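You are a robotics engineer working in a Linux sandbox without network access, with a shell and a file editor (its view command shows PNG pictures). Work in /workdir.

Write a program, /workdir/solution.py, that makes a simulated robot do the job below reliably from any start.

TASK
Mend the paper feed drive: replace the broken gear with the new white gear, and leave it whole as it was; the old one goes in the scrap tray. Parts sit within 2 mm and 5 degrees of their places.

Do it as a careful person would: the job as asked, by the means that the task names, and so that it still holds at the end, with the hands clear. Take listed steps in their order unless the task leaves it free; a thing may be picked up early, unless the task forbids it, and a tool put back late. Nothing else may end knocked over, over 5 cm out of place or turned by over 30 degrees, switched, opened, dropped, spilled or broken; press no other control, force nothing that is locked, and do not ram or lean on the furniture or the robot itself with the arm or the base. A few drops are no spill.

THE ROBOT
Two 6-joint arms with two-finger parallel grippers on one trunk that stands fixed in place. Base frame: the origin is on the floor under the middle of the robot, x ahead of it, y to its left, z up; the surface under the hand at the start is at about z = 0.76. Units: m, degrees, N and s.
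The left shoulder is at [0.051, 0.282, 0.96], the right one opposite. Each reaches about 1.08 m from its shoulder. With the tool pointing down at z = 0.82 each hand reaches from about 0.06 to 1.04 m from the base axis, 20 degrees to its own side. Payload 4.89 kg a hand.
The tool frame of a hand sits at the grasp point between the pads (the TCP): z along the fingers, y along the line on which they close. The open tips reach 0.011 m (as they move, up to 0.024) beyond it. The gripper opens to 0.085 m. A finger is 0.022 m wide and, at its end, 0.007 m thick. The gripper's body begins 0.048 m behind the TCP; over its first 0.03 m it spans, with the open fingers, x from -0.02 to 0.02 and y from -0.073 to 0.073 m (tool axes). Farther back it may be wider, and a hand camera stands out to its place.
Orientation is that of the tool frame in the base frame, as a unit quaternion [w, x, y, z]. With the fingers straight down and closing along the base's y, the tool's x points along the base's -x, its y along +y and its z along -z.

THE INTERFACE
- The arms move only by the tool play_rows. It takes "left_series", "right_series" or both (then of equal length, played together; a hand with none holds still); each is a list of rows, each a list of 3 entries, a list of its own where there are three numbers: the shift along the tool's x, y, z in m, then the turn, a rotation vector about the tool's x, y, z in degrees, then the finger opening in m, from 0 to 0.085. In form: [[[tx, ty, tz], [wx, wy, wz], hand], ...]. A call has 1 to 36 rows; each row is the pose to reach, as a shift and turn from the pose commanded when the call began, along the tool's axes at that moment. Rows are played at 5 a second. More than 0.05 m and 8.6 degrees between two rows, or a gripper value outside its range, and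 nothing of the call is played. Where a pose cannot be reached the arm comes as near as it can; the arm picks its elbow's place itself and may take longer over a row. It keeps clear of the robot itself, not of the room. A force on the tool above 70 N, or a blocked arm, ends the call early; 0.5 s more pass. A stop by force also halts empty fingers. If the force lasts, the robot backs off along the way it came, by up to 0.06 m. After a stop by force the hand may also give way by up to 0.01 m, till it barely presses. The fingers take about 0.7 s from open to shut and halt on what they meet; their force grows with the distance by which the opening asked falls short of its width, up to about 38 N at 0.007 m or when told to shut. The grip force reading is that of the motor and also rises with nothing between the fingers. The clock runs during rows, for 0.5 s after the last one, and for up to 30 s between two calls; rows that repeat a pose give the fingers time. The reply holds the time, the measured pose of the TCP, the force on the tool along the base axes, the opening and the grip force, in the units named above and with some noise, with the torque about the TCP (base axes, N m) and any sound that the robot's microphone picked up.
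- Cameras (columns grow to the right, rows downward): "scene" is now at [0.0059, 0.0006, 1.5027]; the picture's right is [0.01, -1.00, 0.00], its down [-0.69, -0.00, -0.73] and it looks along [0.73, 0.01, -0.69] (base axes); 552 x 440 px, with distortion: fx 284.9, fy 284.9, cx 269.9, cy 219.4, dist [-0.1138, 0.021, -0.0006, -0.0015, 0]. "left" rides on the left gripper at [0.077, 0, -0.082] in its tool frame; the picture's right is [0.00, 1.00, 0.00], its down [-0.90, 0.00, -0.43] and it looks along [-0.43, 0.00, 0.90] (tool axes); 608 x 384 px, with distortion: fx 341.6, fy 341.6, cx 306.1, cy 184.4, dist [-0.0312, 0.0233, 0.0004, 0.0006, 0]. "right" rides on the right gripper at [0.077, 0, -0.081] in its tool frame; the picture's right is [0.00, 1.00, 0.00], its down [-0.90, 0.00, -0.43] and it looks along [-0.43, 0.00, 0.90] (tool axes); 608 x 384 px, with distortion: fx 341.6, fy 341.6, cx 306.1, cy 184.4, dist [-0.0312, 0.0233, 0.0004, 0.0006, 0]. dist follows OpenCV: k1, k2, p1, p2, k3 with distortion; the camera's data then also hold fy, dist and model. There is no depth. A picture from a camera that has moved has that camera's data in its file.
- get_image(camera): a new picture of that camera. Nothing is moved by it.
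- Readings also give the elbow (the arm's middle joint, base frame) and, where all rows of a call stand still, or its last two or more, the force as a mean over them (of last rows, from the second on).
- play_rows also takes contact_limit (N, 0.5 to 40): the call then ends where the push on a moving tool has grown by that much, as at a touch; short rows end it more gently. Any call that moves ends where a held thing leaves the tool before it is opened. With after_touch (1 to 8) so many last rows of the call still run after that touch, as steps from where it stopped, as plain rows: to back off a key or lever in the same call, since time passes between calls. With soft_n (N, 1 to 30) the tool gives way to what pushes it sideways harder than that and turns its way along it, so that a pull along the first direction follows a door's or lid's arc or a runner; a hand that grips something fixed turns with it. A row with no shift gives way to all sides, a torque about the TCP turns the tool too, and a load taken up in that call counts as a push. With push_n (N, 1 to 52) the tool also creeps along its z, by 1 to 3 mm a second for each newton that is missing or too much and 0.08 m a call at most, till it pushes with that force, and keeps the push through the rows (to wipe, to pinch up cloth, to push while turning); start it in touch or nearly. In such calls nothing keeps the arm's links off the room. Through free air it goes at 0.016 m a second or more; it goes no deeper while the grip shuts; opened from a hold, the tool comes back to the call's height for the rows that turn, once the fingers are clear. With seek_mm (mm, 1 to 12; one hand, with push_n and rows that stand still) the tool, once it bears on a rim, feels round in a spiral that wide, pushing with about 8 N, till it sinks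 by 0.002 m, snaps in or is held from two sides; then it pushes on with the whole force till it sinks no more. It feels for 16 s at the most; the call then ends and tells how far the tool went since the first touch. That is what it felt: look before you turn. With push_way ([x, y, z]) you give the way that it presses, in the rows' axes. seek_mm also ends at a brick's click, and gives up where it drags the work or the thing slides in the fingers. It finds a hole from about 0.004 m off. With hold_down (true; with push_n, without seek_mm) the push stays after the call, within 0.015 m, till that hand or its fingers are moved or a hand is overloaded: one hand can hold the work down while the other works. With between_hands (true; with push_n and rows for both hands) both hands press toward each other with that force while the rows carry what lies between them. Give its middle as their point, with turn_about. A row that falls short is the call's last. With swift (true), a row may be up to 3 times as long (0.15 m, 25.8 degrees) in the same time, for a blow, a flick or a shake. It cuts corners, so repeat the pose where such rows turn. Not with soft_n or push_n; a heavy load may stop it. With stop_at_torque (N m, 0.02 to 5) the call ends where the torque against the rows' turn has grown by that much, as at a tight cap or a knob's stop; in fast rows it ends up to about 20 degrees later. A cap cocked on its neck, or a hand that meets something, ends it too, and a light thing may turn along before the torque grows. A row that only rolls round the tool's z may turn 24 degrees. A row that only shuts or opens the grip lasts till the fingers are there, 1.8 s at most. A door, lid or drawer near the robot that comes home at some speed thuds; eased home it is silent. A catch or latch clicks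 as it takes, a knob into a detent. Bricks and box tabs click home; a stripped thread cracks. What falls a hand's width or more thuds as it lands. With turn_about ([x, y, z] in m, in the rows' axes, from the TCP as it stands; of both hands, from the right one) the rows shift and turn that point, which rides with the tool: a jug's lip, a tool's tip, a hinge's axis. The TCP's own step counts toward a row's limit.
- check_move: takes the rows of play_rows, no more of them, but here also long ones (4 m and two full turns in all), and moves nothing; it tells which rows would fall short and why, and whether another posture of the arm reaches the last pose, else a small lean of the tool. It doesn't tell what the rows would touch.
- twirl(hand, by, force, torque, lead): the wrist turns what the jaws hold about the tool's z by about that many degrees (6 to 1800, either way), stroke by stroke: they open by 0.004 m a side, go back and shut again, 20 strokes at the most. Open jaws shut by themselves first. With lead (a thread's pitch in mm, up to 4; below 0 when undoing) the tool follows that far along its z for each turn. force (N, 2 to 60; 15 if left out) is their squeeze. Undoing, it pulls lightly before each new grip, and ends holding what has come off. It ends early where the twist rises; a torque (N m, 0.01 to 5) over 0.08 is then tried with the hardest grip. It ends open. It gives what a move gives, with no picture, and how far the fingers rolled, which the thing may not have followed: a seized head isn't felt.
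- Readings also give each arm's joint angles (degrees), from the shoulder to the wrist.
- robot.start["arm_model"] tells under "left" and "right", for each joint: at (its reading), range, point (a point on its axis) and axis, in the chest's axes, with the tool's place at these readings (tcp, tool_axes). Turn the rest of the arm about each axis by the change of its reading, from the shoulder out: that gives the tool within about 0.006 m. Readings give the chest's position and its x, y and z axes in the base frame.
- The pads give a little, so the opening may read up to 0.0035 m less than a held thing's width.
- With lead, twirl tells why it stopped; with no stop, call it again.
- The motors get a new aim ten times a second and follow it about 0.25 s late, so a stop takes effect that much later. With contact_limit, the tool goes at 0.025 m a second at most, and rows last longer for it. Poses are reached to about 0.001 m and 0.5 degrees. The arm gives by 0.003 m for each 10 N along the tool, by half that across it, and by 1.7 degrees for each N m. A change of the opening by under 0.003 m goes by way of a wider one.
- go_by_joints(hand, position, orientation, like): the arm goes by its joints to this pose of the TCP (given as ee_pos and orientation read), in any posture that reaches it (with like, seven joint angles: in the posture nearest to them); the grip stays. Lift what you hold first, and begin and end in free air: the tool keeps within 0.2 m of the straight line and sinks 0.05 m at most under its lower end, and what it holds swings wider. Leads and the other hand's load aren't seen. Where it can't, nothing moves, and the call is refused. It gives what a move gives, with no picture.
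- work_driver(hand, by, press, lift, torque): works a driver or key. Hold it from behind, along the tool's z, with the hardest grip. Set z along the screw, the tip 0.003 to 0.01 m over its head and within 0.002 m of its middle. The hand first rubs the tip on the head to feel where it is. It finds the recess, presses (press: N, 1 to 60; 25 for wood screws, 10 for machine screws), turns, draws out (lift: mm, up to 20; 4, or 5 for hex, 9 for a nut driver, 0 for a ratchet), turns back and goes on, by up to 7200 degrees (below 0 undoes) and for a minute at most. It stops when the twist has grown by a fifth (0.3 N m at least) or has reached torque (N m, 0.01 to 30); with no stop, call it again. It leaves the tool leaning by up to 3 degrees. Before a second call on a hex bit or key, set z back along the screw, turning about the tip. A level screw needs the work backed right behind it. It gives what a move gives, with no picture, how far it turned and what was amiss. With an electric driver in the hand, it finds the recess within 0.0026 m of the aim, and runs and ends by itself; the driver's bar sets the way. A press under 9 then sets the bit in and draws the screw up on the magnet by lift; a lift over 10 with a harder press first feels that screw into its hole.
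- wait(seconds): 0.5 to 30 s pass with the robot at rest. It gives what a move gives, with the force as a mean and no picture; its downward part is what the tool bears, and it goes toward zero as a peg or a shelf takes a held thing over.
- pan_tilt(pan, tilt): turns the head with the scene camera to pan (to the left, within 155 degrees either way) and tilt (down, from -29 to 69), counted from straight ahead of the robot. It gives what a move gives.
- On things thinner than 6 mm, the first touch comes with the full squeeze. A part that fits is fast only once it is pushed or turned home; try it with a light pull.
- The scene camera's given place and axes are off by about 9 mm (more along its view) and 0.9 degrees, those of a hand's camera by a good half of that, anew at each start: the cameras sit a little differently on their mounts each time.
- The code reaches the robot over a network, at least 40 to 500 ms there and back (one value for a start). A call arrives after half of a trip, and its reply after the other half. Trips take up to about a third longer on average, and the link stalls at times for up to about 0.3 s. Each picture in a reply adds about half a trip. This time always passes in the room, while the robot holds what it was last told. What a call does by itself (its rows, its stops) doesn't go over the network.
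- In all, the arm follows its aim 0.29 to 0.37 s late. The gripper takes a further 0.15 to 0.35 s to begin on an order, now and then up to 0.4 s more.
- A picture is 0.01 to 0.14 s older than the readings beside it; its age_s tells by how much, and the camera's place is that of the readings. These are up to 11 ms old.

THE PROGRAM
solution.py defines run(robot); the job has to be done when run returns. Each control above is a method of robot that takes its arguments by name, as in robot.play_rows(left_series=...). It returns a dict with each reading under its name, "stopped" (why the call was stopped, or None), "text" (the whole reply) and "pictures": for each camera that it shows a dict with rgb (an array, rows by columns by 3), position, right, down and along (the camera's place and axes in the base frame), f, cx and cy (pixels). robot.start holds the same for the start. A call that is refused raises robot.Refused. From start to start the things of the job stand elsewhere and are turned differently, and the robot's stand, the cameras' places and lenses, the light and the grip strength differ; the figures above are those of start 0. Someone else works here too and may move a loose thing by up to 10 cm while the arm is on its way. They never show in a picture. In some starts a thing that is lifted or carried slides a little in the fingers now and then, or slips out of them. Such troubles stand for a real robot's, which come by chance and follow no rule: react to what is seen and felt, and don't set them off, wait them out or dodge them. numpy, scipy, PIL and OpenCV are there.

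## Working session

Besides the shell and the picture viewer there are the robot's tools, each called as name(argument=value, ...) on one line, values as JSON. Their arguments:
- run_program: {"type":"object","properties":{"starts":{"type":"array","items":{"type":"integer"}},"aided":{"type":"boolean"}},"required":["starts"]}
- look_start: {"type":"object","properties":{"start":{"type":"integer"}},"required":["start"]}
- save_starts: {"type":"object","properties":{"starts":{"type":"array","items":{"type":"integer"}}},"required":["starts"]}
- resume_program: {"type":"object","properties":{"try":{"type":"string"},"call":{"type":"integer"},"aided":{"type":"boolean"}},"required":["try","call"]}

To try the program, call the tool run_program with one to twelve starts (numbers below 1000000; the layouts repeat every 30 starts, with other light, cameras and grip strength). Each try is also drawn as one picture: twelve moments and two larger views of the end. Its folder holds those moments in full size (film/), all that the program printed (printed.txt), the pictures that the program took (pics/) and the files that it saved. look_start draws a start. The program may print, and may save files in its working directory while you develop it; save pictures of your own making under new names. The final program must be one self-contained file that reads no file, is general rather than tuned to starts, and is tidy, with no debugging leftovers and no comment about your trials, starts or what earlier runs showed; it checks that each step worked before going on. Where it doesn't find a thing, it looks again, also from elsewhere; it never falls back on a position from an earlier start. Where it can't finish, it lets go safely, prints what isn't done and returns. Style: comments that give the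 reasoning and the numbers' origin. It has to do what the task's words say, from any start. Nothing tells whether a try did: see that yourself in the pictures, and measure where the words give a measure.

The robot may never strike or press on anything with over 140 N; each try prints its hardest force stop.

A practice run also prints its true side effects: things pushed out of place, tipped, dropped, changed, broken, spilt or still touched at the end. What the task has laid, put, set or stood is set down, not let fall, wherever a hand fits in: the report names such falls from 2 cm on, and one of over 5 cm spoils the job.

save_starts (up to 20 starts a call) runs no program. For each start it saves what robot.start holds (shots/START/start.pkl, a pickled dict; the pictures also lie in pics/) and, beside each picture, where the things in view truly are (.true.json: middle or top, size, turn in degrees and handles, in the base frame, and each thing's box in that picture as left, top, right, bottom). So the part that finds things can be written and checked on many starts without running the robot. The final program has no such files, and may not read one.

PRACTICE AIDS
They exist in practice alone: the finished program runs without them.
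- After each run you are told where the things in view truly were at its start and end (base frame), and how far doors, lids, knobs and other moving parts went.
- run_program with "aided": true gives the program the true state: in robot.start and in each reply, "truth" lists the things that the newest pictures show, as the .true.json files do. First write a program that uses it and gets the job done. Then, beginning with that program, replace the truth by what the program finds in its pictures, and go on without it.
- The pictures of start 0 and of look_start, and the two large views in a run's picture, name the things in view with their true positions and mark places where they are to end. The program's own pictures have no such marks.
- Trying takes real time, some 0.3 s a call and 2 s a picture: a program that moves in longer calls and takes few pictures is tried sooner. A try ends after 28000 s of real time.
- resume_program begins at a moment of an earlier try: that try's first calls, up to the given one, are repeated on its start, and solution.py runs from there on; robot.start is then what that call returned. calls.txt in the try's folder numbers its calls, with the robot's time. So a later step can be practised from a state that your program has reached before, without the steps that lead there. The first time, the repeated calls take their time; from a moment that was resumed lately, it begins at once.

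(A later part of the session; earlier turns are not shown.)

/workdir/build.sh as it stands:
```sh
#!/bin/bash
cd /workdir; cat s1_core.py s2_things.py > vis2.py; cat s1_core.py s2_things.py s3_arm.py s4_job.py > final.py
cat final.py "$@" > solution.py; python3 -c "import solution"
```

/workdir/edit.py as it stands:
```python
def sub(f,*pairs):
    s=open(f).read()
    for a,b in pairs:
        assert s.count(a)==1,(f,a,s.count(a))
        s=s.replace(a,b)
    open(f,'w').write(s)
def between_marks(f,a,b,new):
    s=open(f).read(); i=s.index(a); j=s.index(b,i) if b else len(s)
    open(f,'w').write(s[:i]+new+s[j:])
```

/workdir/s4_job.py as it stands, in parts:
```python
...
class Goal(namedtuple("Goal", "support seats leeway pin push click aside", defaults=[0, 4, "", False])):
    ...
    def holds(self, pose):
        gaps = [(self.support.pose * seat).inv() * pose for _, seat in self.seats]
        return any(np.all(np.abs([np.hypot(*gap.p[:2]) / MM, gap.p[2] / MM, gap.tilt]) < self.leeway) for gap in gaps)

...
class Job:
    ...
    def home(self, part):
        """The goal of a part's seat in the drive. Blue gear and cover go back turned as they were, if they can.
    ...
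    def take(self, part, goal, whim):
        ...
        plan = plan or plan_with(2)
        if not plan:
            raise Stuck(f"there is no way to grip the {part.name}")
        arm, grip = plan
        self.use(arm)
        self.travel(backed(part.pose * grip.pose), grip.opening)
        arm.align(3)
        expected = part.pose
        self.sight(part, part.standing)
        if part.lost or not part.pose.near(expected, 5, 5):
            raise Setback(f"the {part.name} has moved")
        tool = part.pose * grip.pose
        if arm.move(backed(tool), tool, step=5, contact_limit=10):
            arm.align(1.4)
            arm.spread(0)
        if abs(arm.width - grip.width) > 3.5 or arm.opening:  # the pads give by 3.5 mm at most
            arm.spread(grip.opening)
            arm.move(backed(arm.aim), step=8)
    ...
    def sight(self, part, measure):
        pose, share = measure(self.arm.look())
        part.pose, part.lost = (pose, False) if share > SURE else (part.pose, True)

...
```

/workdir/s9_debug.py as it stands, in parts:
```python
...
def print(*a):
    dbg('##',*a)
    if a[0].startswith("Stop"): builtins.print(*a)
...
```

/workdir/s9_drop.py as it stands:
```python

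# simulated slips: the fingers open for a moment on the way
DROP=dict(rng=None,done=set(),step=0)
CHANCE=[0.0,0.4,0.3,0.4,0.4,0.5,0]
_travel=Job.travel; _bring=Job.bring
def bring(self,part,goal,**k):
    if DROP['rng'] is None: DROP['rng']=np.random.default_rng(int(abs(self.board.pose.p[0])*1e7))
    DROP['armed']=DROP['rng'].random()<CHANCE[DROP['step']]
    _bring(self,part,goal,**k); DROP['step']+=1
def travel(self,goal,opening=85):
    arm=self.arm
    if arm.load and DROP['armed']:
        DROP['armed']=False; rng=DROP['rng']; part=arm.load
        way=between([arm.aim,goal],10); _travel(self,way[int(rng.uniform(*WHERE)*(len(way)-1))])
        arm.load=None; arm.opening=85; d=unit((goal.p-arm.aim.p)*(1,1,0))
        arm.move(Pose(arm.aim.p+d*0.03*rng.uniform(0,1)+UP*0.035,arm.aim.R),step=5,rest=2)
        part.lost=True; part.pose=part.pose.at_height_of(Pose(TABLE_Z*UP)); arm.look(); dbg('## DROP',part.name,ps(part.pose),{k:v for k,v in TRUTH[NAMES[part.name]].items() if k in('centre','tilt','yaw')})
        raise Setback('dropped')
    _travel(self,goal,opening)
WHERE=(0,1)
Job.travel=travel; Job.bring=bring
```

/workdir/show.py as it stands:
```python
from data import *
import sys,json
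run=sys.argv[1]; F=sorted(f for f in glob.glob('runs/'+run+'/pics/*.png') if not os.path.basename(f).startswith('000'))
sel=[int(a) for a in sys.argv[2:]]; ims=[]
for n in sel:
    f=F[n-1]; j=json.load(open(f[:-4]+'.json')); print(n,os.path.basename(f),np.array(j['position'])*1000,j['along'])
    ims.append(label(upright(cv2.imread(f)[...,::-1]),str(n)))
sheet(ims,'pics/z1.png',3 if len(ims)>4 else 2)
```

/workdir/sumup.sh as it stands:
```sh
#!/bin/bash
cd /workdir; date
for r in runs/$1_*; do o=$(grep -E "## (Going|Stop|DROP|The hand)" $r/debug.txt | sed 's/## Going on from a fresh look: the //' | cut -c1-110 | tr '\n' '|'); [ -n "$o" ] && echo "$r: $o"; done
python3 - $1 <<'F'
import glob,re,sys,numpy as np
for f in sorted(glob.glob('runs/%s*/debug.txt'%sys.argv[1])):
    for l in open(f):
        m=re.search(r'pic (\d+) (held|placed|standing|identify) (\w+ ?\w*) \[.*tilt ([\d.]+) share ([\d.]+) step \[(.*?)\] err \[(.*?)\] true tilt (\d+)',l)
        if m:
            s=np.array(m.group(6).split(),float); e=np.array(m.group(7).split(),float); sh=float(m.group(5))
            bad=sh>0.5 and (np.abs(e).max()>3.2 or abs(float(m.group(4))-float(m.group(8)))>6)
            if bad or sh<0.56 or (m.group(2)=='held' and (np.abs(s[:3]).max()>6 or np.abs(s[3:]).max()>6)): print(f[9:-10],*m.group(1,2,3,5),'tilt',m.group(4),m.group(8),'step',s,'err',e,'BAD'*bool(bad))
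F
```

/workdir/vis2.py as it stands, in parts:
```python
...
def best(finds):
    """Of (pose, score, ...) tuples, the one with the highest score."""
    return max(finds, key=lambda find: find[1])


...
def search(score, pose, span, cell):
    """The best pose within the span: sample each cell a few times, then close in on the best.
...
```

run_program(starts=[163,164,165,166,167,168,169,170,171,172,173,174], aided=true)

```text
start 163: the program ran to its end; ended at 234 s after 108 calls; force stops 0; side effects: none; picture: runs/042_start163/film.png
truly, at the start (base frame, m): black gear middle [0.84, 0.143, 0.81], turned -90.0 degrees; white gear middle [0.714, 0.325, 0.777], turned -115.0 degrees; blue gear middle [0.84, 0.088, 0.816], turned -90.0 degrees; clear gear cover middle [0.84, 0.12, 0.82], turned -90.0 degrees; broken gear middle [0.84, 0.116, 0.814], turned -90.0 degrees; scrap tray top [0.736, -0.062, 0.764], turned -68.0 degrees; scrap tray middle [0.736, -0.062, 0.772], turned -68.0 degrees; gear peg board middle [0.765, 0.343, 0.768], turned -115.0 degrees
truly, at the end (base frame, m): black gear middle [0.84, 0.143, 0.81], turned -90.0 degrees; white gear middle [0.84, 0.117, 0.814], turned -120.0 degrees; blue gear middle [0.84, 0.088, 0.816], turned -90.0 degrees; clear gear cover middle [0.84, 0.12, 0.82], turned -90.0 degrees; broken gear middle [0.736, -0.062, 0.775], turned -84.0 degrees; scrap tray top [0.736, -0.062, 0.764], turned -68.0 degrees; gear peg board middle [0.763, 0.344, 0.768], turned -115.0 degrees

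start 164: the program ran to its end; ended at 222 s after 111 calls; force stops 0; side effects: none; picture: runs/042_start164/film.png
truly, at the start (base frame, m): black gear middle [0.89, -0.057, 0.81], turned -90.0 degrees; white gear middle [0.749, 0.11, 0.777], turned -117.0 degrees; blue gear middle [0.89, -0.112, 0.816], turned -90.0 degrees; clear gear cover middle [0.89, -0.08, 0.82], turned -90.0 degrees; broken gear middle [0.89, -0.084, 0.814], turned -90.0 degrees; scrap tray top [0.814, -0.284, 0.764], turned -59.0 degrees; scrap tray middle [0.814, -0.284, 0.772], turned -59.0 degrees; gear peg board middle [0.8, 0.127, 0.768], turned -117.0 degrees
truly, at the end (base frame, m): black gear middle [0.89, -0.057, 0.81], turned -90.0 degrees; white gear middle [0.89, -0.083, 0.814], turned -120.0 degrees; blue gear middle [0.89, -0.112, 0.816], turned -90.0 degrees; clear gear cover middle [0.89, -0.08, 0.82], turned -90.0 degrees; broken gear middle [0.813, -0.284, 0.775], turned -89.0 degrees; scrap tray top [0.814, -0.284, 0.764], turned -59.0 degrees

start 165: the program ran to its end; ended at 265 s after 107 calls; force stops 0; side effects: none; picture: runs/042_start165/film.png
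truly, at the start (base frame, m): black gear middle [0.74, -0.007, 0.81], turned -90.0 degrees; white gear middle [0.624, 0.2, 0.777], turned -107.0 degrees; blue gear middle [0.74, -0.062, 0.816], turned -90.0 degrees; clear gear cover middle [0.74, -0.03, 0.82], turned -90.0 degrees; broken gear middle [0.74, -0.034, 0.814], turned -90.0 degrees; scrap tray top [0.648, -0.181, 0.764], turned -65.0 degrees; gear peg board middle [0.672, 0.225, 0.768], turned -107.0 degrees; scrap tray middle [0.648, -0.181, 0.772], turned -65.0 degrees; leaflet middle [0.933, 0.12, 0.893], turned -93.0 degrees; printer module middle [0.858, -0.369, 0.779], turned 88.0 degrees
truly, at the end (base frame, m): black gear middle [0.74, -0.007, 0.81], turned -90.0 degrees; white gear middle [0.74, -0.034, 0.814], turned -105.0 degrees; blue gear middle [0.74, -0.062, 0.816], turned -89.0 degrees; clear gear cover middle [0.74, -0.03, 0.82], turned -90.0 degrees; broken gear middle [0.649, -0.182, 0.775], turned -95.0 degrees; scrap tray top [0.648, -0.181, 0.764], turned -65.0 degrees

start 166: the program ran to its end; ended at 254 s after 110 calls; force stops 0; side effects: none; picture: runs/042_start166/film.png
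truly, at the start (base frame, m): black gear middle [0.79, 0.043, 0.81], turned -90.0 degrees; white gear middle [0.738, 0.181, 0.777], turned -69.0 degrees; blue gear middle [0.79, -0.012, 0.816], turned -90.0 degrees; clear gear cover middle [0.79, 0.02, 0.82], turned -90.0 degrees; broken gear middle [0.79, 0.016, 0.814], turned -90.0 degrees; scrap tray top [0.699, -0.235, 0.764], turned -90.0 degrees; scrap tray middle [0.699, -0.235, 0.772], turned -90.0 degrees; gear peg board middle [0.76, 0.23, 0.768], turned -69.0 degrees; printer module middle [0.908, -0.319, 0.779], turned 88.0 degrees; small module board middle [0.927, -0.319, 0.786], turned 88.0 degrees; leaflet middle [0.984, 0.136, 0.893], turned -96.0 degrees; printer module middle [0.909, -0.399, 0.779], turned 88.0 degrees
truly, at the end (base frame, m): black gear middle [0.79, 0.043, 0.81], turned -90.0 degrees; white gear middle [0.79, 0.017, 0.814], turned -75.0 degrees; blue gear middle [0.79, -0.013, 0.816], turned -89.0 degrees; clear gear cover middle [0.79, 0.02, 0.82], turned -90.0 degrees; broken gear middle [0.699, -0.234, 0.775], turned -90.0 degrees; scrap tray top [0.699, -0.235, 0.764], turned -90.0 degrees

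start 167: the program ran to its end; ended at 257 s after 112 calls; force stops 0; side effects: none; picture: runs/042_start167/film.png
truly, at the start (base frame, m): black gear middle [0.84, -0.007, 0.81], turned -90.0 degrees; white gear middle [0.759, 0.108, 0.777], turned -83.0 degrees; blue gear middle [0.84, -0.062, 0.816], turned -90.0 degrees; clear gear cover middle [0.84, -0.03, 0.82], turned -90.0 degrees; broken gear middle [0.84, -0.034, 0.814], turned -90.0 degrees; scrap tray top [0.785, -0.301, 0.764], turned -119.0 degrees; gear peg board middle [0.792, 0.151, 0.768], turned -83.0 degrees; leaflet middle [1.012, 0.141, 0.893], turned -87.0 degrees; scrap tray middle [0.785, -0.301, 0.772], turned -119.0 degrees
truly, at the end (base frame, m): black gear middle [0.84, -0.007, 0.81], turned -90.0 degrees; white gear middle [0.84, -0.033, 0.814], turned -90.0 degrees; blue gear middle [0.84, -0.062, 0.816], turned -89.0 degrees; clear gear cover middle [0.84, -0.03, 0.82], turned -90.0 degrees; broken gear middle [0.784, -0.3, 0.775], turned -89.0 degrees; scrap tray top [0.785, -0.301, 0.764], turned -119.0 degrees

start 168: the program ran to its end; ended at 226 s after 108 calls; force stops 0; side effects: none; picture: runs/042_start168/film.png
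truly, at the start (base frame, m): black gear middle [0.84, -0.007, 0.81], turned -90.0 degrees; white gear middle [0.685, 0.148, 0.777], turned -104.0 degrees; blue gear middle [0.84, -0.062, 0.816], turned -90.0 degrees; clear gear cover middle [0.84, -0.03, 0.82], turned -90.0 degrees; broken gear middle [0.84, -0.034, 0.814], turned -90.0 degrees; scrap tray top [0.794, -0.296, 0.764], turned -121.0 degrees; gear peg board middle [0.731, 0.176, 0.768], turned -104.0 degrees; scrap tray middle [0.794, -0.296, 0.772], turned -121.0 degrees; leaflet middle [1.004, 0.122, 0.893], turned -84.0 degrees
truly, at the end (base frame, m): black gear middle [0.84, -0.007, 0.81], turned -90.0 degrees; white gear middle [0.84, -0.034, 0.814], turned -105.0 degrees; blue gear middle [0.84, -0.062, 0.816], turned -89.0 degrees; clear gear cover middle [0.84, -0.03, 0.82], turned -90.0 degrees; broken gear middle [0.793, -0.296, 0.775], turned -91.0 degrees; scrap tray top [0.794, -0.296, 0.764], turned -121.0 degrees

start 169: the program ran to its end; ended at 274 s after 107 calls; force stops 0; side effects: none; picture: runs/042_start169/film.png
truly, at the start (base frame, m): black gear middle [0.79, 0.043, 0.81], turned -90.0 degrees; white gear middle [0.651, 0.242, 0.777], turned -107.0 degrees; blue gear middle [0.79, -0.012, 0.816], turned -90.0 degrees; clear gear cover middle [0.79, 0.02, 0.82], turned -90.0 degrees; broken gear middle [0.79, 0.016, 0.814], turned -90.0 degrees; scrap tray top [0.685, -0.056, 0.764], turned 103.0 degrees; gear peg board middle [0.698, 0.267, 0.768], turned -107.0 degrees; scrap tray middle [0.685, -0.056, 0.772], turned 103.0 degrees
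truly, at the end (base frame, m): black gear middle [0.79, 0.043, 0.81], turned -90.0 degrees; white gear middle [0.79, 0.016, 0.814], turned -105.0 degrees; blue gear middle [0.79, -0.013, 0.817], turned -90.0 degrees; clear gear cover middle [0.79, 0.02, 0.82], turned -90.0 degrees; broken gear middle [0.684, -0.056, 0.775], turned -84.0 degrees; scrap tray top [0.685, -0.056, 0.764], turned 103.0 degrees; gear peg board middle [0.698, 0.267, 0.768], turned -107.0 degrees

start 170: the program ran to its end; ended at 259 s after 128 calls; force stops 0; side effects: none; picture: runs/042_start170/film.png
truly, at the start (base frame, m): black gear middle [0.74, 0.093, 0.81], turned -90.0 degrees; white gear middle [0.636, 0.294, 0.777], turned -73.0 degrees; blue gear middle [0.74, 0.038, 0.816], turned -90.0 degrees; clear gear cover middle [0.74, 0.07, 0.82], turned -90.0 degrees; broken gear middle [0.74, 0.066, 0.814], turned -90.0 degrees; scrap tray top [0.725, -0.165, 0.764], turned -86.0 degrees; scrap tray middle [0.725, -0.165, 0.772], turned -86.0 degrees; gear peg board middle [0.661, 0.341, 0.768], turned -73.0 degrees; printer module middle [0.858, -0.269, 0.779], turned 88.0 degrees; small module board middle [0.877, -0.269, 0.786], turned 88.0 degrees; printer module middle [0.859, -0.349, 0.779], turned 88.0 degrees; small module board middle [0.878, -0.35, 0.786], turned 88.0 degrees
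truly, at the end (base frame, m): black gear middle [0.74, 0.093, 0.81], turned -90.0 degrees; white gear middle [0.74, 0.067, 0.814], turned -75.0 degrees; blue gear middle [0.74, 0.038, 0.816], turned -90.0 degrees; clear gear cover middle [0.74, 0.07, 0.82], turned -90.0 degrees; broken gear middle [0.724, -0.165, 0.775], turned -85.0 degrees; scrap tray top [0.725, -0.165, 0.764], turned -86.0 degrees; gear peg board middle [0.66, 0.341, 0.768], turned -72.0 degrees

start 171: the program ran to its end; ended at 243 s after 109 calls; force stops 0; side effects: none; picture: runs/042_start171/film.png
truly, at the start (base frame, m): black gear middle [0.74, -0.007, 0.81], turned -90.0 degrees; white gear middle [0.649, 0.192, 0.777], turned -79.0 degrees; blue gear middle [0.74, -0.062, 0.816], turned -90.0 degrees; clear gear cover middle [0.74, -0.03, 0.82], turned -90.0 degrees; broken gear middle [0.74, -0.034, 0.814], turned -90.0 degrees; scrap tray top [0.665, -0.252, 0.764], turned -61.0 degrees; gear peg board middle [0.679, 0.236, 0.768], turned -79.0 degrees; scrap tray middle [0.665, -0.252, 0.772], turned -61.0 degrees; leaflet middle [0.925, 0.133, 0.893], turned -93.0 degrees; printer module middle [0.858, -0.369, 0.779], turned 88.0 degrees; small module board middle [0.877, -0.369, 0.786], turned 88.0 degrees
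truly, at the end (base frame, m): black gear middle [0.74, -0.007, 0.81], turned -90.0 degrees; white gear middle [0.74, -0.034, 0.814], turned -75.0 degrees; blue gear middle [0.74, -0.063, 0.817], turned -90.0 degrees; clear gear cover middle [0.74, -0.03, 0.82], turned -90.0 degrees; broken gear middle [0.663, -0.252, 0.775], turned -91.0 degrees; scrap tray top [0.665, -0.252, 0.764], turned -61.0 degrees; scrap tray middle [0.665, -0.252, 0.772], turned -61.0 degrees; gear peg board middle [0.679, 0.236, 0.768], turned -79.0 degrees

start 172: the program ran to its end; ended at 263 s after 110 calls; force stops 0; side effects: none; picture: runs/042_start172/film.png
truly, at the start (base frame, m): black gear middle [0.79, -0.007, 0.81], turned -90.0 degrees; white gear middle [0.674, 0.129, 0.777], turned -96.0 degrees; blue gear middle [0.79, -0.062, 0.816], turned -90.0 degrees; clear gear cover middle [0.79, -0.03, 0.82], turned -90.0 degrees; broken gear middle [0.79, -0.034, 0.814], turned -90.0 degrees; scrap tray top [0.726, -0.234, 0.764], turned -61.0 degrees; gear peg board middle [0.716, 0.163, 0.768], turned -96.0 degrees; scrap tray middle [0.726, -0.234, 0.772], turned -61.0 degrees; leaflet middle [0.976, 0.175, 0.893], turned -81.0 degrees
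truly, at the end (base frame, m): black gear middle [0.79, -0.007, 0.81], turned -90.0 degrees; white gear middle [0.79, -0.034, 0.814], turned -90.0 degrees; blue gear middle [0.79, -0.063, 0.816], turned -90.0 degrees; clear gear cover middle [0.79, -0.03, 0.82], turned -90.0 degrees; broken gear middle [0.727, -0.235, 0.775], turned -91.0 degrees; scrap tray top [0.726, -0.234, 0.764], turned -61.0 degrees

start 173: the program ran to its end; ended at 219 s after 109 calls; force stops 0; side effects: none; picture: runs/042_start173/film.png
truly, at the start (base frame, m): black gear middle [0.89, -0.057, 0.81], turned -90.0 degrees; white gear middle [0.758, 0.107, 0.777], turned -99.0 degrees; blue gear middle [0.89, -0.112, 0.816], turned -90.0 degrees; clear gear cover middle [0.89, -0.08, 0.82], turned -90.0 degrees; broken gear middle [0.89, -0.084, 0.814], turned -90.0 degrees; scrap tray top [0.878, -0.343, 0.764], turned -94.0 degrees; scrap tray middle [0.878, -0.343, 0.772], turned -94.0 degrees; gear peg board middle [0.801, 0.138, 0.768], turned -99.0 degrees
truly, at the end (base frame, m): black gear middle [0.89, -0.057, 0.81], turned -90.0 degrees; white gear middle [0.89, -0.084, 0.814], turned -105.0 degrees; blue gear middle [0.89, -0.112, 0.816], turned -89.0 degrees; clear gear cover middle [0.89, -0.08, 0.82], turned -90.0 degrees; broken gear middle [0.879, -0.343, 0.775], turned -95.0 degrees; scrap tray top [0.878, -0.343, 0.764], turned -94.0 degrees

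start 174: the program ran to its end; ended at 246 s after 112 calls; force stops 0; side effects: none; picture: runs/042_start174/film.png
truly, at the start (base frame, m): black gear middle [0.79, -0.007, 0.81], turned -90.0 degrees; white gear middle [0.698, 0.126, 0.777], turned -51.0 degrees; blue gear middle [0.79, -0.062, 0.816], turned -90.0 degrees; clear gear cover middle [0.79, -0.03, 0.82], turned -90.0 degrees; broken gear middle [0.79, -0.034, 0.814], turned -90.0 degrees; scrap tray top [0.676, -0.235, 0.764], turned -104.0 degrees; scrap tray middle [0.676, -0.235, 0.772], turned -104.0 degrees; gear peg board middle [0.704, 0.18, 0.768], turned -51.0 degrees; leaflet middle [0.949, 0.084, 0.893], turned -86.0 degrees; printer module middle [0.908, -0.369, 0.779], turned 88.0 degrees; small module board middle [0.927, -0.369, 0.786], turned 88.0 degrees
truly, at the end (base frame, m): black gear middle [0.79, -0.007, 0.81], turned -90.0 degrees; white gear middle [0.79, -0.034, 0.814], turned -45.0 degrees; blue gear middle [0.79, -0.062, 0.816], turned -90.0 degrees; clear gear cover middle [0.79, -0.03, 0.82], turned -90.0 degrees; broken gear middle [0.678, -0.233, 0.775], turned -91.0 degrees; scrap tray top [0.676, -0.235, 0.764], turned -104.0 degrees; scrap tray middle [0.676, -0.235, 0.772], turned -104.0 degrees
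```

```bash
cd /workdir && ./sumup.sh 042
```

```text
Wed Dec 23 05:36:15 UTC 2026
start165 12 standing cover 0.53 tilt 0.0 0 step [-0.5 -0.   0.   0.   0.  -0.1] err [ 0.3  0.1 -0. ] 
start168 18 held broken gear 0.47 tilt 1.8 0 step [ 0.4 -1.5  2.1  0.6  1.6 -0. ] err [ 0.5 -1.3  1.8] 
```

```bash
cd /workdir && python3 - <<'E'
import glob,re,numpy as np,collections
D=collections.defaultdict(list)
for f in sorted(glob.glob('runs/0[34]*/debug.txt')):
    first=True
    for l in open(f):
        m=re.search(r'pic (\d+) (held|placed|standing) (\w+ ?\w*) \[(.*?)\].*tilt ([\d.]+) share ([\d.]+) step \[(.*?)\] err \[(.*?)\] true tilt (\d+)',l)
        if m:
            e=np.array(m.group(8).split(),float); z=float(m.group(4).split()[2])
            if np.abs(e).max()<3 and float(m.group(9))<5:
                D[m.group(2),m.group(3),'drive' if 800<z<805 and m.group(2)!='held' else 'else'].append((float(m.group(6)),f[5:-10].replace('_start','/'),m.group(1)))
for k,v in sorted(D.items()):
    v.sort(); print(k,len(v),'med',v[len(v)//2][0],v[:4])
E
python3 show.py 042_start165 12 2>&1 | tail -1
```

```text
('held', 'blue gear', 'else') 153 med 0.86 [(0.45, '031/131', '25'), (0.53, '030/110', '16'), (0.61, '031/131', '16'), (0.61, '032/141', '45')]
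('held', 'broken gear', 'else') 112 med 0.81 [(0.47, '042/168', '18'), (0.49, '032/142', '25'), (0.49, '038/145', '43'), (0.51, '038/145', '46')]
('held', 'cover', 'else') 150 med 0.83 [(0.55, '037/141', '20'), (0.57, '031/127', '12'), (0.59, '032/139', '34'), (0.61, '030/118', '28')]
('held', 'white gear', 'else') 71 med 0.83 [(0.0, '032/140', '28'), (0.58, '031/122', '21'), (0.75, '031/131', '22'), (0.78, '031/127', '21')]
('placed', 'blue gear', 'drive') 71 med 0.85 [(0.54, '032/141', '46'), (0.74, '031/128', '26'), (0.76, '031/126', '25'), (0.76, '042/163', '25')]
('placed', 'blue gear', 'else') 71 med 0.91 [(0.82, '030/118', '17'), (0.84, '031/131', '17'), (0.84, '039/149', '16'), (0.84, '040/152', '16')]
('placed', 'broken gear', 'else') 109 med 0.9 [(0.82, '030/115', '19'), (0.83, '039/154', '19'), (0.83, '040/122', '19'), (0.83, '040/96', '25')]
('placed', 'cover', 'else') 73 med 0.84 [(0.75, '032/139', '14'), (0.77, '030/115', '13'), (0.78, '042/166', '14'), (0.8, '030/119', '14')]
('placed', 'white gear', 'drive') 71 med 0.91 [(0.82, '032/137', '33'), (0.85, '042/174', '23'), (0.87, '030/120', '27'), (0.87, '040/152', '22')]
('standing', 'blue gear', 'drive') 75 med 0.85 [(0.75, '038/145', '16'), (0.76, '042/163', '14'), (0.77, '031/126', '14'), (0.77, '031/128', '15')]
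('standing', 'blue gear', 'else') 72 med 0.91 [(0.83, '032/139', '24'), (0.84, '039/178', '24'), (0.85, '030/118', '24'), (0.85, '039/152', '54')]
('standing', 'broken gear', 'drive') 75 med 0.83 [(0.0, '030/114', '18'), (0.73, '040/43', '17'), (0.77, '031/128', '18'), (0.78, '031/127', '17')]
('standing', 'broken gear', 'else') 39 med 0.89 [(0.83, '038/148', '77'), (0.84, '038/148', '62'), (0.85, '038/148', '35'), (0.85, '038/148', '44')]
('standing', 'cover', 'drive') 74 med 0.73 [(0.53, '042/165', '12'), (0.58, '040/43', '11'), (0.59, '039/178', '12'), (0.61, '042/166', '12')]
('standing', 'cover', 'else') 78 med 0.83 [(0.67, '032/139', '33'), (0.68, '032/134', '41'), (0.71, '030/116', '26'), (0.71, '040/43', '31')]
('standing', 'white gear', 'drive') 1 med 0.96 [(0.96, '032/140', '27')]
('standing', 'white gear', 'else') 79 med 0.97 [(0.62, '032/137', '31'), (0.91, '031/132', '20'), (0.92, '030/113', '19'), (0.92, '031/114', '21')]
12 033_right.png [ 741.3 -106.4  954.2] [-0.0011, 0.4302, -0.9027]
```

View /workdir/pics/z1.png

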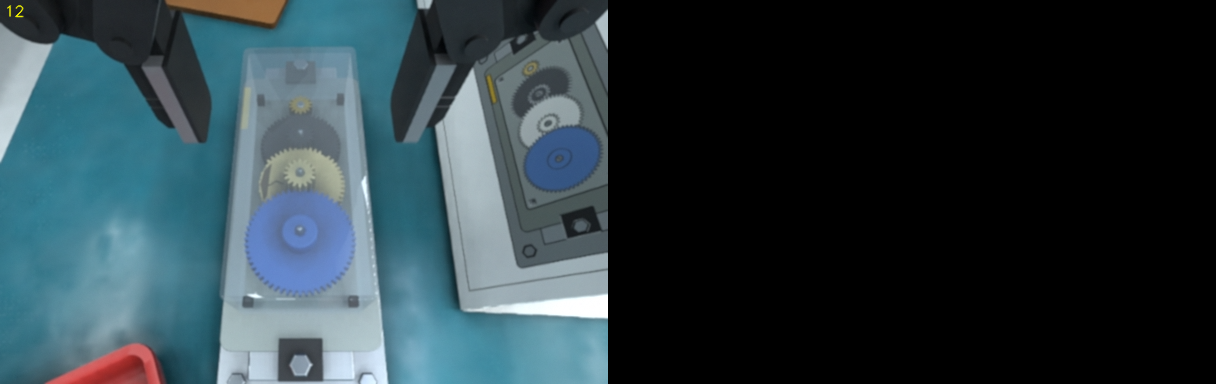

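```bash
cd /workdir && python3 - <<'E'
import glob,re,numpy as np,collections
D=collections.defaultdict(list)
for f in sorted(glob.glob('runs/03[019]*/debug.txt')+glob.glob('runs/04[02]*/debug.txt')):
    tag=f[5:-10].replace('_start','/'); done=False; best=collections.defaultdict(float); last=0
    for l in open(f):
        if 'Done: find' in l: done=True
        m=re.search(r'CAL (\d).*share ([\d.]+)',l)
        if m: D['cal'].append((float(m.group(2)),tag,m.group(1)))
        m=re.search(r'spot (drive|peg board|scrap tray) ([\d.]+) (?:\[|None)',l)
        if m:
            e=re.search(r'err \[(.*?)\]',l)
            wrong=e and np.abs(np.array(e.group(1).split(),float)).max()>25
            if wrong: D['WRONG '+m.group(1)].append((-float(m.group(2)),tag))
            elif not done: best[m.group(1)]=max(best[m.group(1)],float(m.group(2)))
            elif m.group(1)=='scrap tray': last=float(m.group(2))
        m=re.search(r'refine (peg board|scrap tray) (None|\[.*err \[(.*?)\])',l)
        if m: D['refine '+m.group(1)].append((-99 if m.group(2)=='None' else -np.hypot(*np.array(m.group(3).split(),float)).round(1),tag))
    for k,v in best.items(): D['best '+k].append((v,tag))
    D['last tray'].append((last,tag))
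for k,v in sorted(D.items()):
    v.sort(); print(k,len(v),'med',v[len(v)//2][0],[(float(x[0]),)+x[1:] for x in v[:6]])
E
```

```text
WRONG peg board 2 med -0.28 [(-0.38, '040/162'), (-0.28, '031/128')]
best drive 58 med 0.76 [(0.69, '040/143'), (0.7, '042/164'), (0.71, '030/117'), (0.72, '031/132'), (0.72, '040/122'), (0.72, '042/169')]
best peg board 58 med 0.95 [(0.91, '039/158'), (0.91, '040/43'), (0.91, '042/163'), (0.91, '042/170'), (0.92, '030/110'), (0.92, '030/121')]
best scrap tray 58 med 0.83 [(0.7, '040/143'), (0.71, '042/173'), (0.73, '030/113'), (0.74, '031/132'), (0.75, '040/162'), (0.77, '039/152')]
cal 116 med 0.81 [(0.67, '039/157', '3'), (0.7, '040/143', '3'), (0.71, '039/178', '4'), (0.72, '030/120', '4'), (0.72, '042/173', '3'), (0.74, '030/110', '4')]
last tray 58 med 0.8 [(0.0, '030/114'), (0.0, '039/150'), (0.7, '031/126'), (0.7, '031/129'), (0.71, '030/115'), (0.71, '031/124')]
refine peg board 59 med -0.9 [(-4.5, '040/96'), (-2.1, '031/114'), (-1.9, '031/127'), (-1.9, '040/150'), (-1.8, '031/131'), (-1.8, '039/158')]
refine scrap tray 56 med -1.0 [(-6.3, '030/116'), (-2.5, '039/151'), (-2.4, '039/153'), (-2.2, '031/123'), (-2.2, '031/129'), (-2.0, '030/120')]
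```

```bash
cd /workdir && python3 - <<'E'
import glob,re,numpy as np,collections
T=collections.defaultdict(list)
for f in sorted(glob.glob('runs/03[0129]*/debug.txt')+glob.glob('runs/04[02]*/debug.txt')):
    tag=f[5:-10].replace('_start','/'); seq=collections.defaultdict(list)
    for l in open(f):
        m=re.search(r'spot (drive|peg board|scrap tray) ([\d.]+) \[(.*?)\] yaw ([-\d.]+)',l)
        if m:
            e=re.search(r'err \[(.*?)\].*yaw ([-\d.]+)',l)
            s=float(m.group(2))
            if e:
                per=90 if 'peg' in l else 180
                T[m.group(1)].append((s,np.hypot(*np.array(e.group(1).split(),float)),abs((float(m.group(4))-float(e.group(2))+per/2)%per-per/2)))
            elif m.group(1)=='drive':
                p=np.array(m.group(3).split(),float); T['drive'].append((s,np.hypot((p[0]-740+25)%50-25,(p[1]-20+25)%50-25),abs(float(m.group(4)))))
            seq[m.group(1)].append(s)
    if tag in('040/143','042/173','030/113','031/126','031/129'): print(tag,dict(seq))
for k,v in T.items():
    v=np.array(v); print(k)
    for a,b in zip([0,.3,.4,.5,.55,.6,.64,.68,.72,.8],[.3,.4,.5,.55,.6,.64,.68,.72,.8,1]):
        w=v[(v[:,0]>=a)&(v[:,0]<b)]
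        if len(w): print('   ',a,b,len(w),'err med %.0f max %.0f  yaw max %.0f'%(np.median(w[:,1]),w[:,1].max(),w[:,2].max()))
E
```

```text
030/113 {'drive': [0.7, 0.75], 'scrap tray': [0.69, 0.73, 0.82], 'peg board': [0.89, 0.94, 0.66]}
031/126 {'drive': [0.72, 0.8], 'scrap tray': [0.72, 0.8, 0.71, 0.7], 'peg board': [0.93, 0.69]}
031/129 {'drive': [0.72, 0.75], 'scrap tray': [0.7, 0.8, 0.6, 0.7], 'peg board': [0.89, 0.95]}
040/143 {'drive': [0.63, 0.69], 'scrap tray': [0.63, 0.7, 0.79], 'peg board': [0.85, 0.93, 0.65]}
042/173 {'drive': [0.64, 0.73], 'scrap tray': [0.65, 0.71, 0.81], 'peg board': [0.86, 0.93, 0.51]}
drive
    0.3 0.4 1 err med 21 max 21  yaw max 14
    0.6 0.64 1 err med 4 max 4  yaw max 2
    0.64 0.68 9 err med 7 max 23  yaw max 4
    0.68 0.72 31 err med 7 max 19  yaw max 3
    0.72 0.8 80 err med 6 max 13  yaw max 1
    0.8 1 14 err med 4 max 8  yaw max 1
scrap tray
    0.4 0.5 4 err med 13 max 24  yaw max 88
    0.5 0.55 9 err med 16 max 24  yaw max 89
    0.55 0.6 8 err med 7 max 10  yaw max 3
    0.6 0.64 16 err med 6 max 11  yaw max 2
    0.64 0.68 7 err med 6 max 7  yaw max 1
    0.68 0.72 21 err med 3 max 7  yaw max 1
    0.72 0.8 59 err med 1 max 7  yaw max 2
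    0.8 1 133 err med 1 max 4  yaw max 1
peg board
    0 0.3 2 err med 765 max 911  yaw max 26
    0.3 0.4 2 err med 750 max 808  yaw max 26
    0.4 0.5 5 err med 32 max 658  yaw max 14
    0.5 0.55 2 err med 10 max 14  yaw max 12
    0.55 0.6 2 err med 6 max 11  yaw max 5
    0.64 0.68 4 err med 6 max 8  yaw max 3
    0.68 0.72 5 err med 6 max 7  yaw max 2
    0.72 0.8 13 err med 5 max 8  yaw max 4
    0.8 1 146 err med 2 max 9  yaw max 3
```

```bash
cd /workdir && cat > p20.py <<'E'
from edit import *
sub('s4_job.py',
('''        self.sight(part, part.standing)
''','''        # Against the plate the clear cover hardly shows; there the drive gives its place, and the grip is the check.
        if not (part is self.cover and self.home(part).holds(expected)):
            self.sight(part, part.standing)
'''))
E
python3 p20.py && ./build.sh s9_debug.py s9_drop.py
```

```text
(no output)
```

run_program(starts=[175,176,177,180,181,182,183,184,185,186], aided=true)

```text
start 175: the program ran to its end; ended at 375 s after 162 calls; force stops 0; side effects: none; picture: runs/043_start175/film.png
truly, at the start (base frame, m): black gear middle [0.84, 0.093, 0.81], turned -90.0 degrees; white gear middle [0.725, 0.303, 0.777], turned -113.0 degrees; blue gear middle [0.84, 0.038, 0.816], turned -90.0 degrees; clear gear cover middle [0.84, 0.07, 0.82], turned -90.0 degrees; broken gear middle [0.84, 0.066, 0.814], turned -90.0 degrees; scrap tray top [0.736, 0.066, 0.767], turned -22.0 degrees; gear peg board middle [0.775, 0.323, 0.768], turned -113.0 degrees; scrap tray middle [0.736, 0.066, 0.775], turned -22.0 degrees
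truly, at the end (base frame, m): black gear middle [0.84, 0.093, 0.81], turned -90.0 degrees; white gear middle [0.84, 0.066, 0.814], turned -120.0 degrees; blue gear middle [0.84, 0.038, 0.816], turned -83.0 degrees; clear gear cover middle [0.84, 0.07, 0.82], turned -90.0 degrees; broken gear middle [0.735, 0.068, 0.778], turned -96.0 degrees; scrap tray top [0.736, 0.066, 0.767], turned -22.0 degrees

start 176: the program ran to its end; ended at 424 s after 190 calls; force stops 0; side effects: none; picture: runs/043_start176/film.png
truly, at the start (base frame, m): black gear middle [0.84, 0.043, 0.81], turned -90.0 degrees; white gear middle [0.768, 0.211, 0.777], turned -88.0 degrees; blue gear middle [0.84, -0.012, 0.816], turned -90.0 degrees; clear gear cover middle [0.84, 0.02, 0.82], turned -90.0 degrees; broken gear middle [0.84, 0.016, 0.814], turned -90.0 degrees; scrap tray top [0.769, -0.177, 0.764], turned -87.0 degrees; scrap tray middle [0.769, -0.177, 0.772], turned -87.0 degrees; gear peg board middle [0.805, 0.25, 0.768], turned -88.0 degrees
truly, at the end (base frame, m): black gear middle [0.84, 0.042, 0.81], turned -91.0 degrees; white gear middle [0.84, 0.016, 0.814], turned -104.0 degrees; blue gear middle [0.84, -0.013, 0.816], turned 13.0 degrees; clear gear cover middle [0.84, 0.02, 0.82], turned -90.0 degrees; broken gear middle [0.769, -0.177, 0.775], turned -88.0 degrees; scrap tray top [0.769, -0.177, 0.764], turned -87.0 degrees

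start 177: the program ran to its end; ended at 445 s after 204 calls; force stops 0; side effects: none; picture: runs/043_start177/film.png
truly, at the start (base frame, m): black gear middle [0.84, -0.057, 0.81], turned -90.0 degrees; white gear middle [0.707, 0.052, 0.777], turned -76.0 degrees; blue gear middle [0.84, -0.112, 0.816], turned -90.0 degrees; clear gear cover middle [0.84, -0.08, 0.82], turned -90.0 degrees; broken gear middle [0.84, -0.084, 0.814], turned -90.0 degrees; scrap tray top [0.781, -0.371, 0.764], turned -123.0 degrees; scrap tray middle [0.781, -0.371, 0.772], turned -123.0 degrees; gear peg board middle [0.734, 0.098, 0.768], turned -76.0 degrees; printer module middle [0.958, -0.419, 0.779], turned 88.0 degrees; small module board middle [0.977, -0.419, 0.786], turned 88.0 degrees; printer module middle [0.959, -0.499, 0.779], turned 88.0 degrees; small module board middle [0.979, -0.5, 0.786], turned 88.0 degrees
truly, at the end (base frame, m): black gear middle [0.84, -0.057, 0.81], turned -89.0 degrees; white gear middle [0.84, -0.083, 0.814], turned -124.0 degrees; blue gear middle [0.84, -0.112, 0.816], turned -75.0 degrees; clear gear cover middle [0.84, -0.08, 0.82], turned -90.0 degrees; broken gear middle [0.781, -0.371, 0.775], turned -93.0 degrees; scrap tray top [0.781, -0.371, 0.764], turned -123.0 degrees; scrap tray middle [0.781, -0.371, 0.772], turned -123.0 degrees

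start 180: the program ran to its end; ended at 230 s after 113 calls; force stops 0; side effects: none; picture: runs/043_start180/film.png
truly, at the start (base frame, m): black gear middle [0.79, 0.043, 0.81], turned -90.0 degrees; white gear middle [0.672, 0.172, 0.777], turned -71.0 degrees; blue gear middle [0.79, -0.012, 0.816], turned -90.0 degrees; clear gear cover middle [0.79, 0.02, 0.82], turned -90.0 degrees; broken gear middle [0.79, 0.016, 0.814], turned -90.0 degrees; scrap tray top [0.721, -0.245, 0.764], turned -92.0 degrees; gear peg board middle [0.695, 0.22, 0.768], turned -71.0 degrees; leaflet middle [0.98, 0.199, 0.893], turned -98.0 degrees; scrap tray middle [0.721, -0.245, 0.772], turned -92.0 degrees
truly, at the end (base frame, m): black gear middle [0.79, 0.043, 0.81], turned -90.0 degrees; white gear middle [0.79, 0.016, 0.814], turned -76.0 degrees; blue gear middle [0.79, -0.013, 0.816], turned -90.0 degrees; clear gear cover middle [0.79, 0.02, 0.82], turned -90.0 degrees; broken gear middle [0.721, -0.243, 0.775], turned -92.0 degrees; scrap tray top [0.721, -0.245, 0.764], turned -92.0 degrees

start 181: the program ran to its end; ended at 352 s after 149 calls; force stops 0; side effects: none; picture: runs/043_start181/film.png
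truly, at the start (base frame, m): black gear middle [0.74, 0.143, 0.81], turned -90.0 degrees; white gear middle [0.669, 0.334, 0.777], turned -68.0 degrees; blue gear middle [0.74, 0.088, 0.816], turned -90.0 degrees; clear gear cover middle [0.74, 0.12, 0.82], turned -90.0 degrees; broken gear middle [0.74, 0.116, 0.814], turned -90.0 degrees; scrap tray top [0.647, -0.141, 0.764], turned -112.0 degrees; gear peg board middle [0.69, 0.383, 0.768], turned -68.0 degrees; scrap tray middle [0.647, -0.141, 0.772], turned -112.0 degrees; leaflet middle [0.934, 0.281, 0.893], turned -92.0 degrees; printer module middle [0.858, -0.219, 0.779], turned 88.0 degrees; small module board middle [0.877, -0.219, 0.786], turned 88.0 degrees
truly, at the end (base frame, m): black gear middle [0.74, 0.143, 0.81], turned -90.0 degrees; white gear middle [0.74, 0.116, 0.814], turned -61.0 degrees; blue gear middle [0.74, 0.088, 0.816], turned -91.0 degrees; clear gear cover middle [0.74, 0.12, 0.82], turned -90.0 degrees; broken gear middle [0.648, -0.139, 0.775], turned -96.0 degrees; scrap tray top [0.647, -0.141, 0.764], turned -112.0 degrees; gear peg board middle [0.688, 0.384, 0.768], turned -68.0 degrees

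start 182: the program ran to its end; ended at 273 s after 118 calls; force stops 0; side effects: none; picture: runs/043_start182/film.png
truly, at the start (base frame, m): black gear middle [0.84, -0.007, 0.81], turned -90.0 degrees; white gear middle [0.74, 0.186, 0.777], turned -78.0 degrees; blue gear middle [0.84, -0.062, 0.816], turned -90.0 degrees; clear gear cover middle [0.84, -0.03, 0.82], turned -90.0 degrees; broken gear middle [0.84, -0.034, 0.814], turned -90.0 degrees; scrap tray top [0.786, -0.324, 0.764], turned -109.0 degrees; gear peg board middle [0.769, 0.231, 0.768], turned -78.0 degrees; scrap tray middle [0.786, -0.324, 0.772], turned -109.0 degrees
truly, at the end (base frame, m): black gear middle [0.84, -0.007, 0.81], turned -90.0 degrees; white gear middle [0.84, -0.034, 0.814], turned -75.0 degrees; blue gear middle [0.84, -0.062, 0.816], turned -91.0 degrees; clear gear cover middle [0.84, -0.03, 0.82], turned -90.0 degrees; broken gear middle [0.785, -0.324, 0.775], turned -102.0 degrees; scrap tray top [0.786, -0.324, 0.764], turned -109.0 degrees

start 183: the program ran to its end; ended at 815 s after 257 calls; force stops 0; side effects: none; picture: runs/043_start183/film.png
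truly, at the start (base frame, m): black gear middle [0.79, 0.143, 0.81], turned -90.0 degrees; white gear middle [0.689, 0.349, 0.777], turned -90.0 degrees; blue gear middle [0.79, 0.088, 0.816], turned -90.0 degrees; clear gear cover middle [0.79, 0.12, 0.82], turned -90.0 degrees; broken gear middle [0.79, 0.116, 0.814], turned -90.0 degrees; scrap tray top [0.699, 0.119, 0.767], turned 0.0 degrees; gear peg board middle [0.728, 0.387, 0.768], turned -90.0 degrees
truly, at the end (base frame, m): black gear middle [0.79, 0.143, 0.81], turned -90.0 degrees; white gear middle [0.79, 0.116, 0.814], turned -90.0 degrees; blue gear middle [0.79, 0.088, 0.816], turned -100.0 degrees; clear gear cover middle [0.724, 0.041, 0.807], turned -104.0 degrees; broken gear middle [0.696, 0.121, 0.778], turned -76.0 degrees; scrap tray top [0.699, 0.119, 0.767], turned 0.0 degrees; gear peg board middle [0.727, 0.387, 0.768], turned -90.0 degrees
Stopping, because the cover is not to be seen. Not done: refit the cover, check the scrap tray.

start 184: the program ran to its end; ended at 574 s after 234 calls; force stops 0; side effects: none; picture: runs/043_start184/film.png
truly, at the start (base frame, m): black gear middle [0.84, -0.007, 0.81], turned -90.0 degrees; white gear middle [0.735, 0.212, 0.777], turned -120.0 degrees; blue gear middle [0.84, -0.062, 0.816], turned -90.0 degrees; clear gear cover middle [0.84, -0.03, 0.82], turned -90.0 degrees; broken gear middle [0.84, -0.034, 0.814], turned -90.0 degrees; scrap tray top [0.737, -0.04, 0.767], turned -129.0 degrees; gear peg board middle [0.788, 0.226, 0.768], turned -120.0 degrees; scrap tray middle [0.736, -0.04, 0.775], turned -129.0 degrees; leaflet middle [1.004, 0.13, 0.893], turned -91.0 degrees
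truly, at the end (base frame, m): black gear middle [0.84, -0.007, 0.81], turned -90.0 degrees; white gear middle [0.84, -0.034, 0.814], turned 106.0 degrees; blue gear middle [0.84, -0.062, 0.817], turned 15.0 degrees; clear gear cover middle [0.84, -0.03, 0.82], turned -90.0 degrees; broken gear middle [0.735, -0.04, 0.778], turned -84.0 degrees; scrap tray top [0.737, -0.04, 0.767], turned -129.0 degrees

start 185: the program ran to its end; ended at 520 s after 209 calls; force stops 0; side effects: none; picture: runs/043_start185/film.png
truly, at the start (base frame, m): black gear middle [0.79, -0.007, 0.81], turned -90.0 degrees; white gear middle [0.628, 0.17, 0.777], turned -93.0 degrees; blue gear middle [0.79, -0.062, 0.816], turned -90.0 degrees; clear gear cover middle [0.79, -0.03, 0.82], turned -90.0 degrees; broken gear middle [0.79, -0.034, 0.814], turned -90.0 degrees; scrap tray top [0.692, -0.289, 0.764], turned -70.0 degrees; scrap tray middle [0.692, -0.289, 0.772], turned -70.0 degrees; gear peg board middle [0.668, 0.206, 0.768], turned -93.0 degrees; leaflet middle [0.944, 0.081, 0.893], turned -88.0 degrees; printer module middle [0.908, -0.369, 0.779], turned 88.0 degrees
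truly, at the end (base frame, m): black gear middle [0.79, -0.007, 0.81], turned -77.0 degrees; white gear middle [0.79, -0.034, 0.814], turned 169.0 degrees; blue gear middle [0.79, -0.063, 0.817], turned -94.0 degrees; clear gear cover middle [0.79, -0.03, 0.82], turned -90.0 degrees; broken gear middle [0.693, -0.287, 0.775], turned -85.0 degrees; scrap tray top [0.692, -0.289, 0.764], turned -70.0 degrees; scrap tray middle [0.692, -0.289, 0.772], turned -70.0 degrees

start 186: the program ran to its end; ended at 435 s after 172 calls; force stops 0; side effects: none; picture: runs/043_start186/film.png
truly, at the start (base frame, m): black gear middle [0.79, 0.143, 0.81], turned -90.0 degrees; white gear middle [0.677, 0.357, 0.777], turned -94.0 degrees; blue gear middle [0.79, 0.088, 0.816], turned -90.0 degrees; clear gear cover middle [0.79, 0.12, 0.82], turned -90.0 degrees; broken gear middle [0.79, 0.116, 0.814], turned -90.0 degrees; scrap tray top [0.695, 0.033, 0.767], turned 58.0 degrees; scrap tray middle [0.695, 0.033, 0.775], turned 58.0 degrees; gear peg board middle [0.718, 0.392, 0.768], turned -94.0 degrees
truly, at the end (base frame, m): black gear middle [0.79, 0.143, 0.81], turned -90.0 degrees; white gear middle [0.79, 0.117, 0.814], turned -90.0 degrees; blue gear middle [0.79, 0.088, 0.816], turned -86.0 degrees; clear gear cover middle [0.696, 0.144, 0.794], turned -54.0 degrees; broken gear middle [0.691, 0.035, 0.779], turned -91.0 degrees; scrap tray top [0.695, 0.032, 0.768], turned 59.0 degrees; gear peg board middle [0.718, 0.392, 0.768], turned -95.0 degrees
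Stopping, because there is no way to grip the cover. Not done: refit the cover, check the scrap tray.
```

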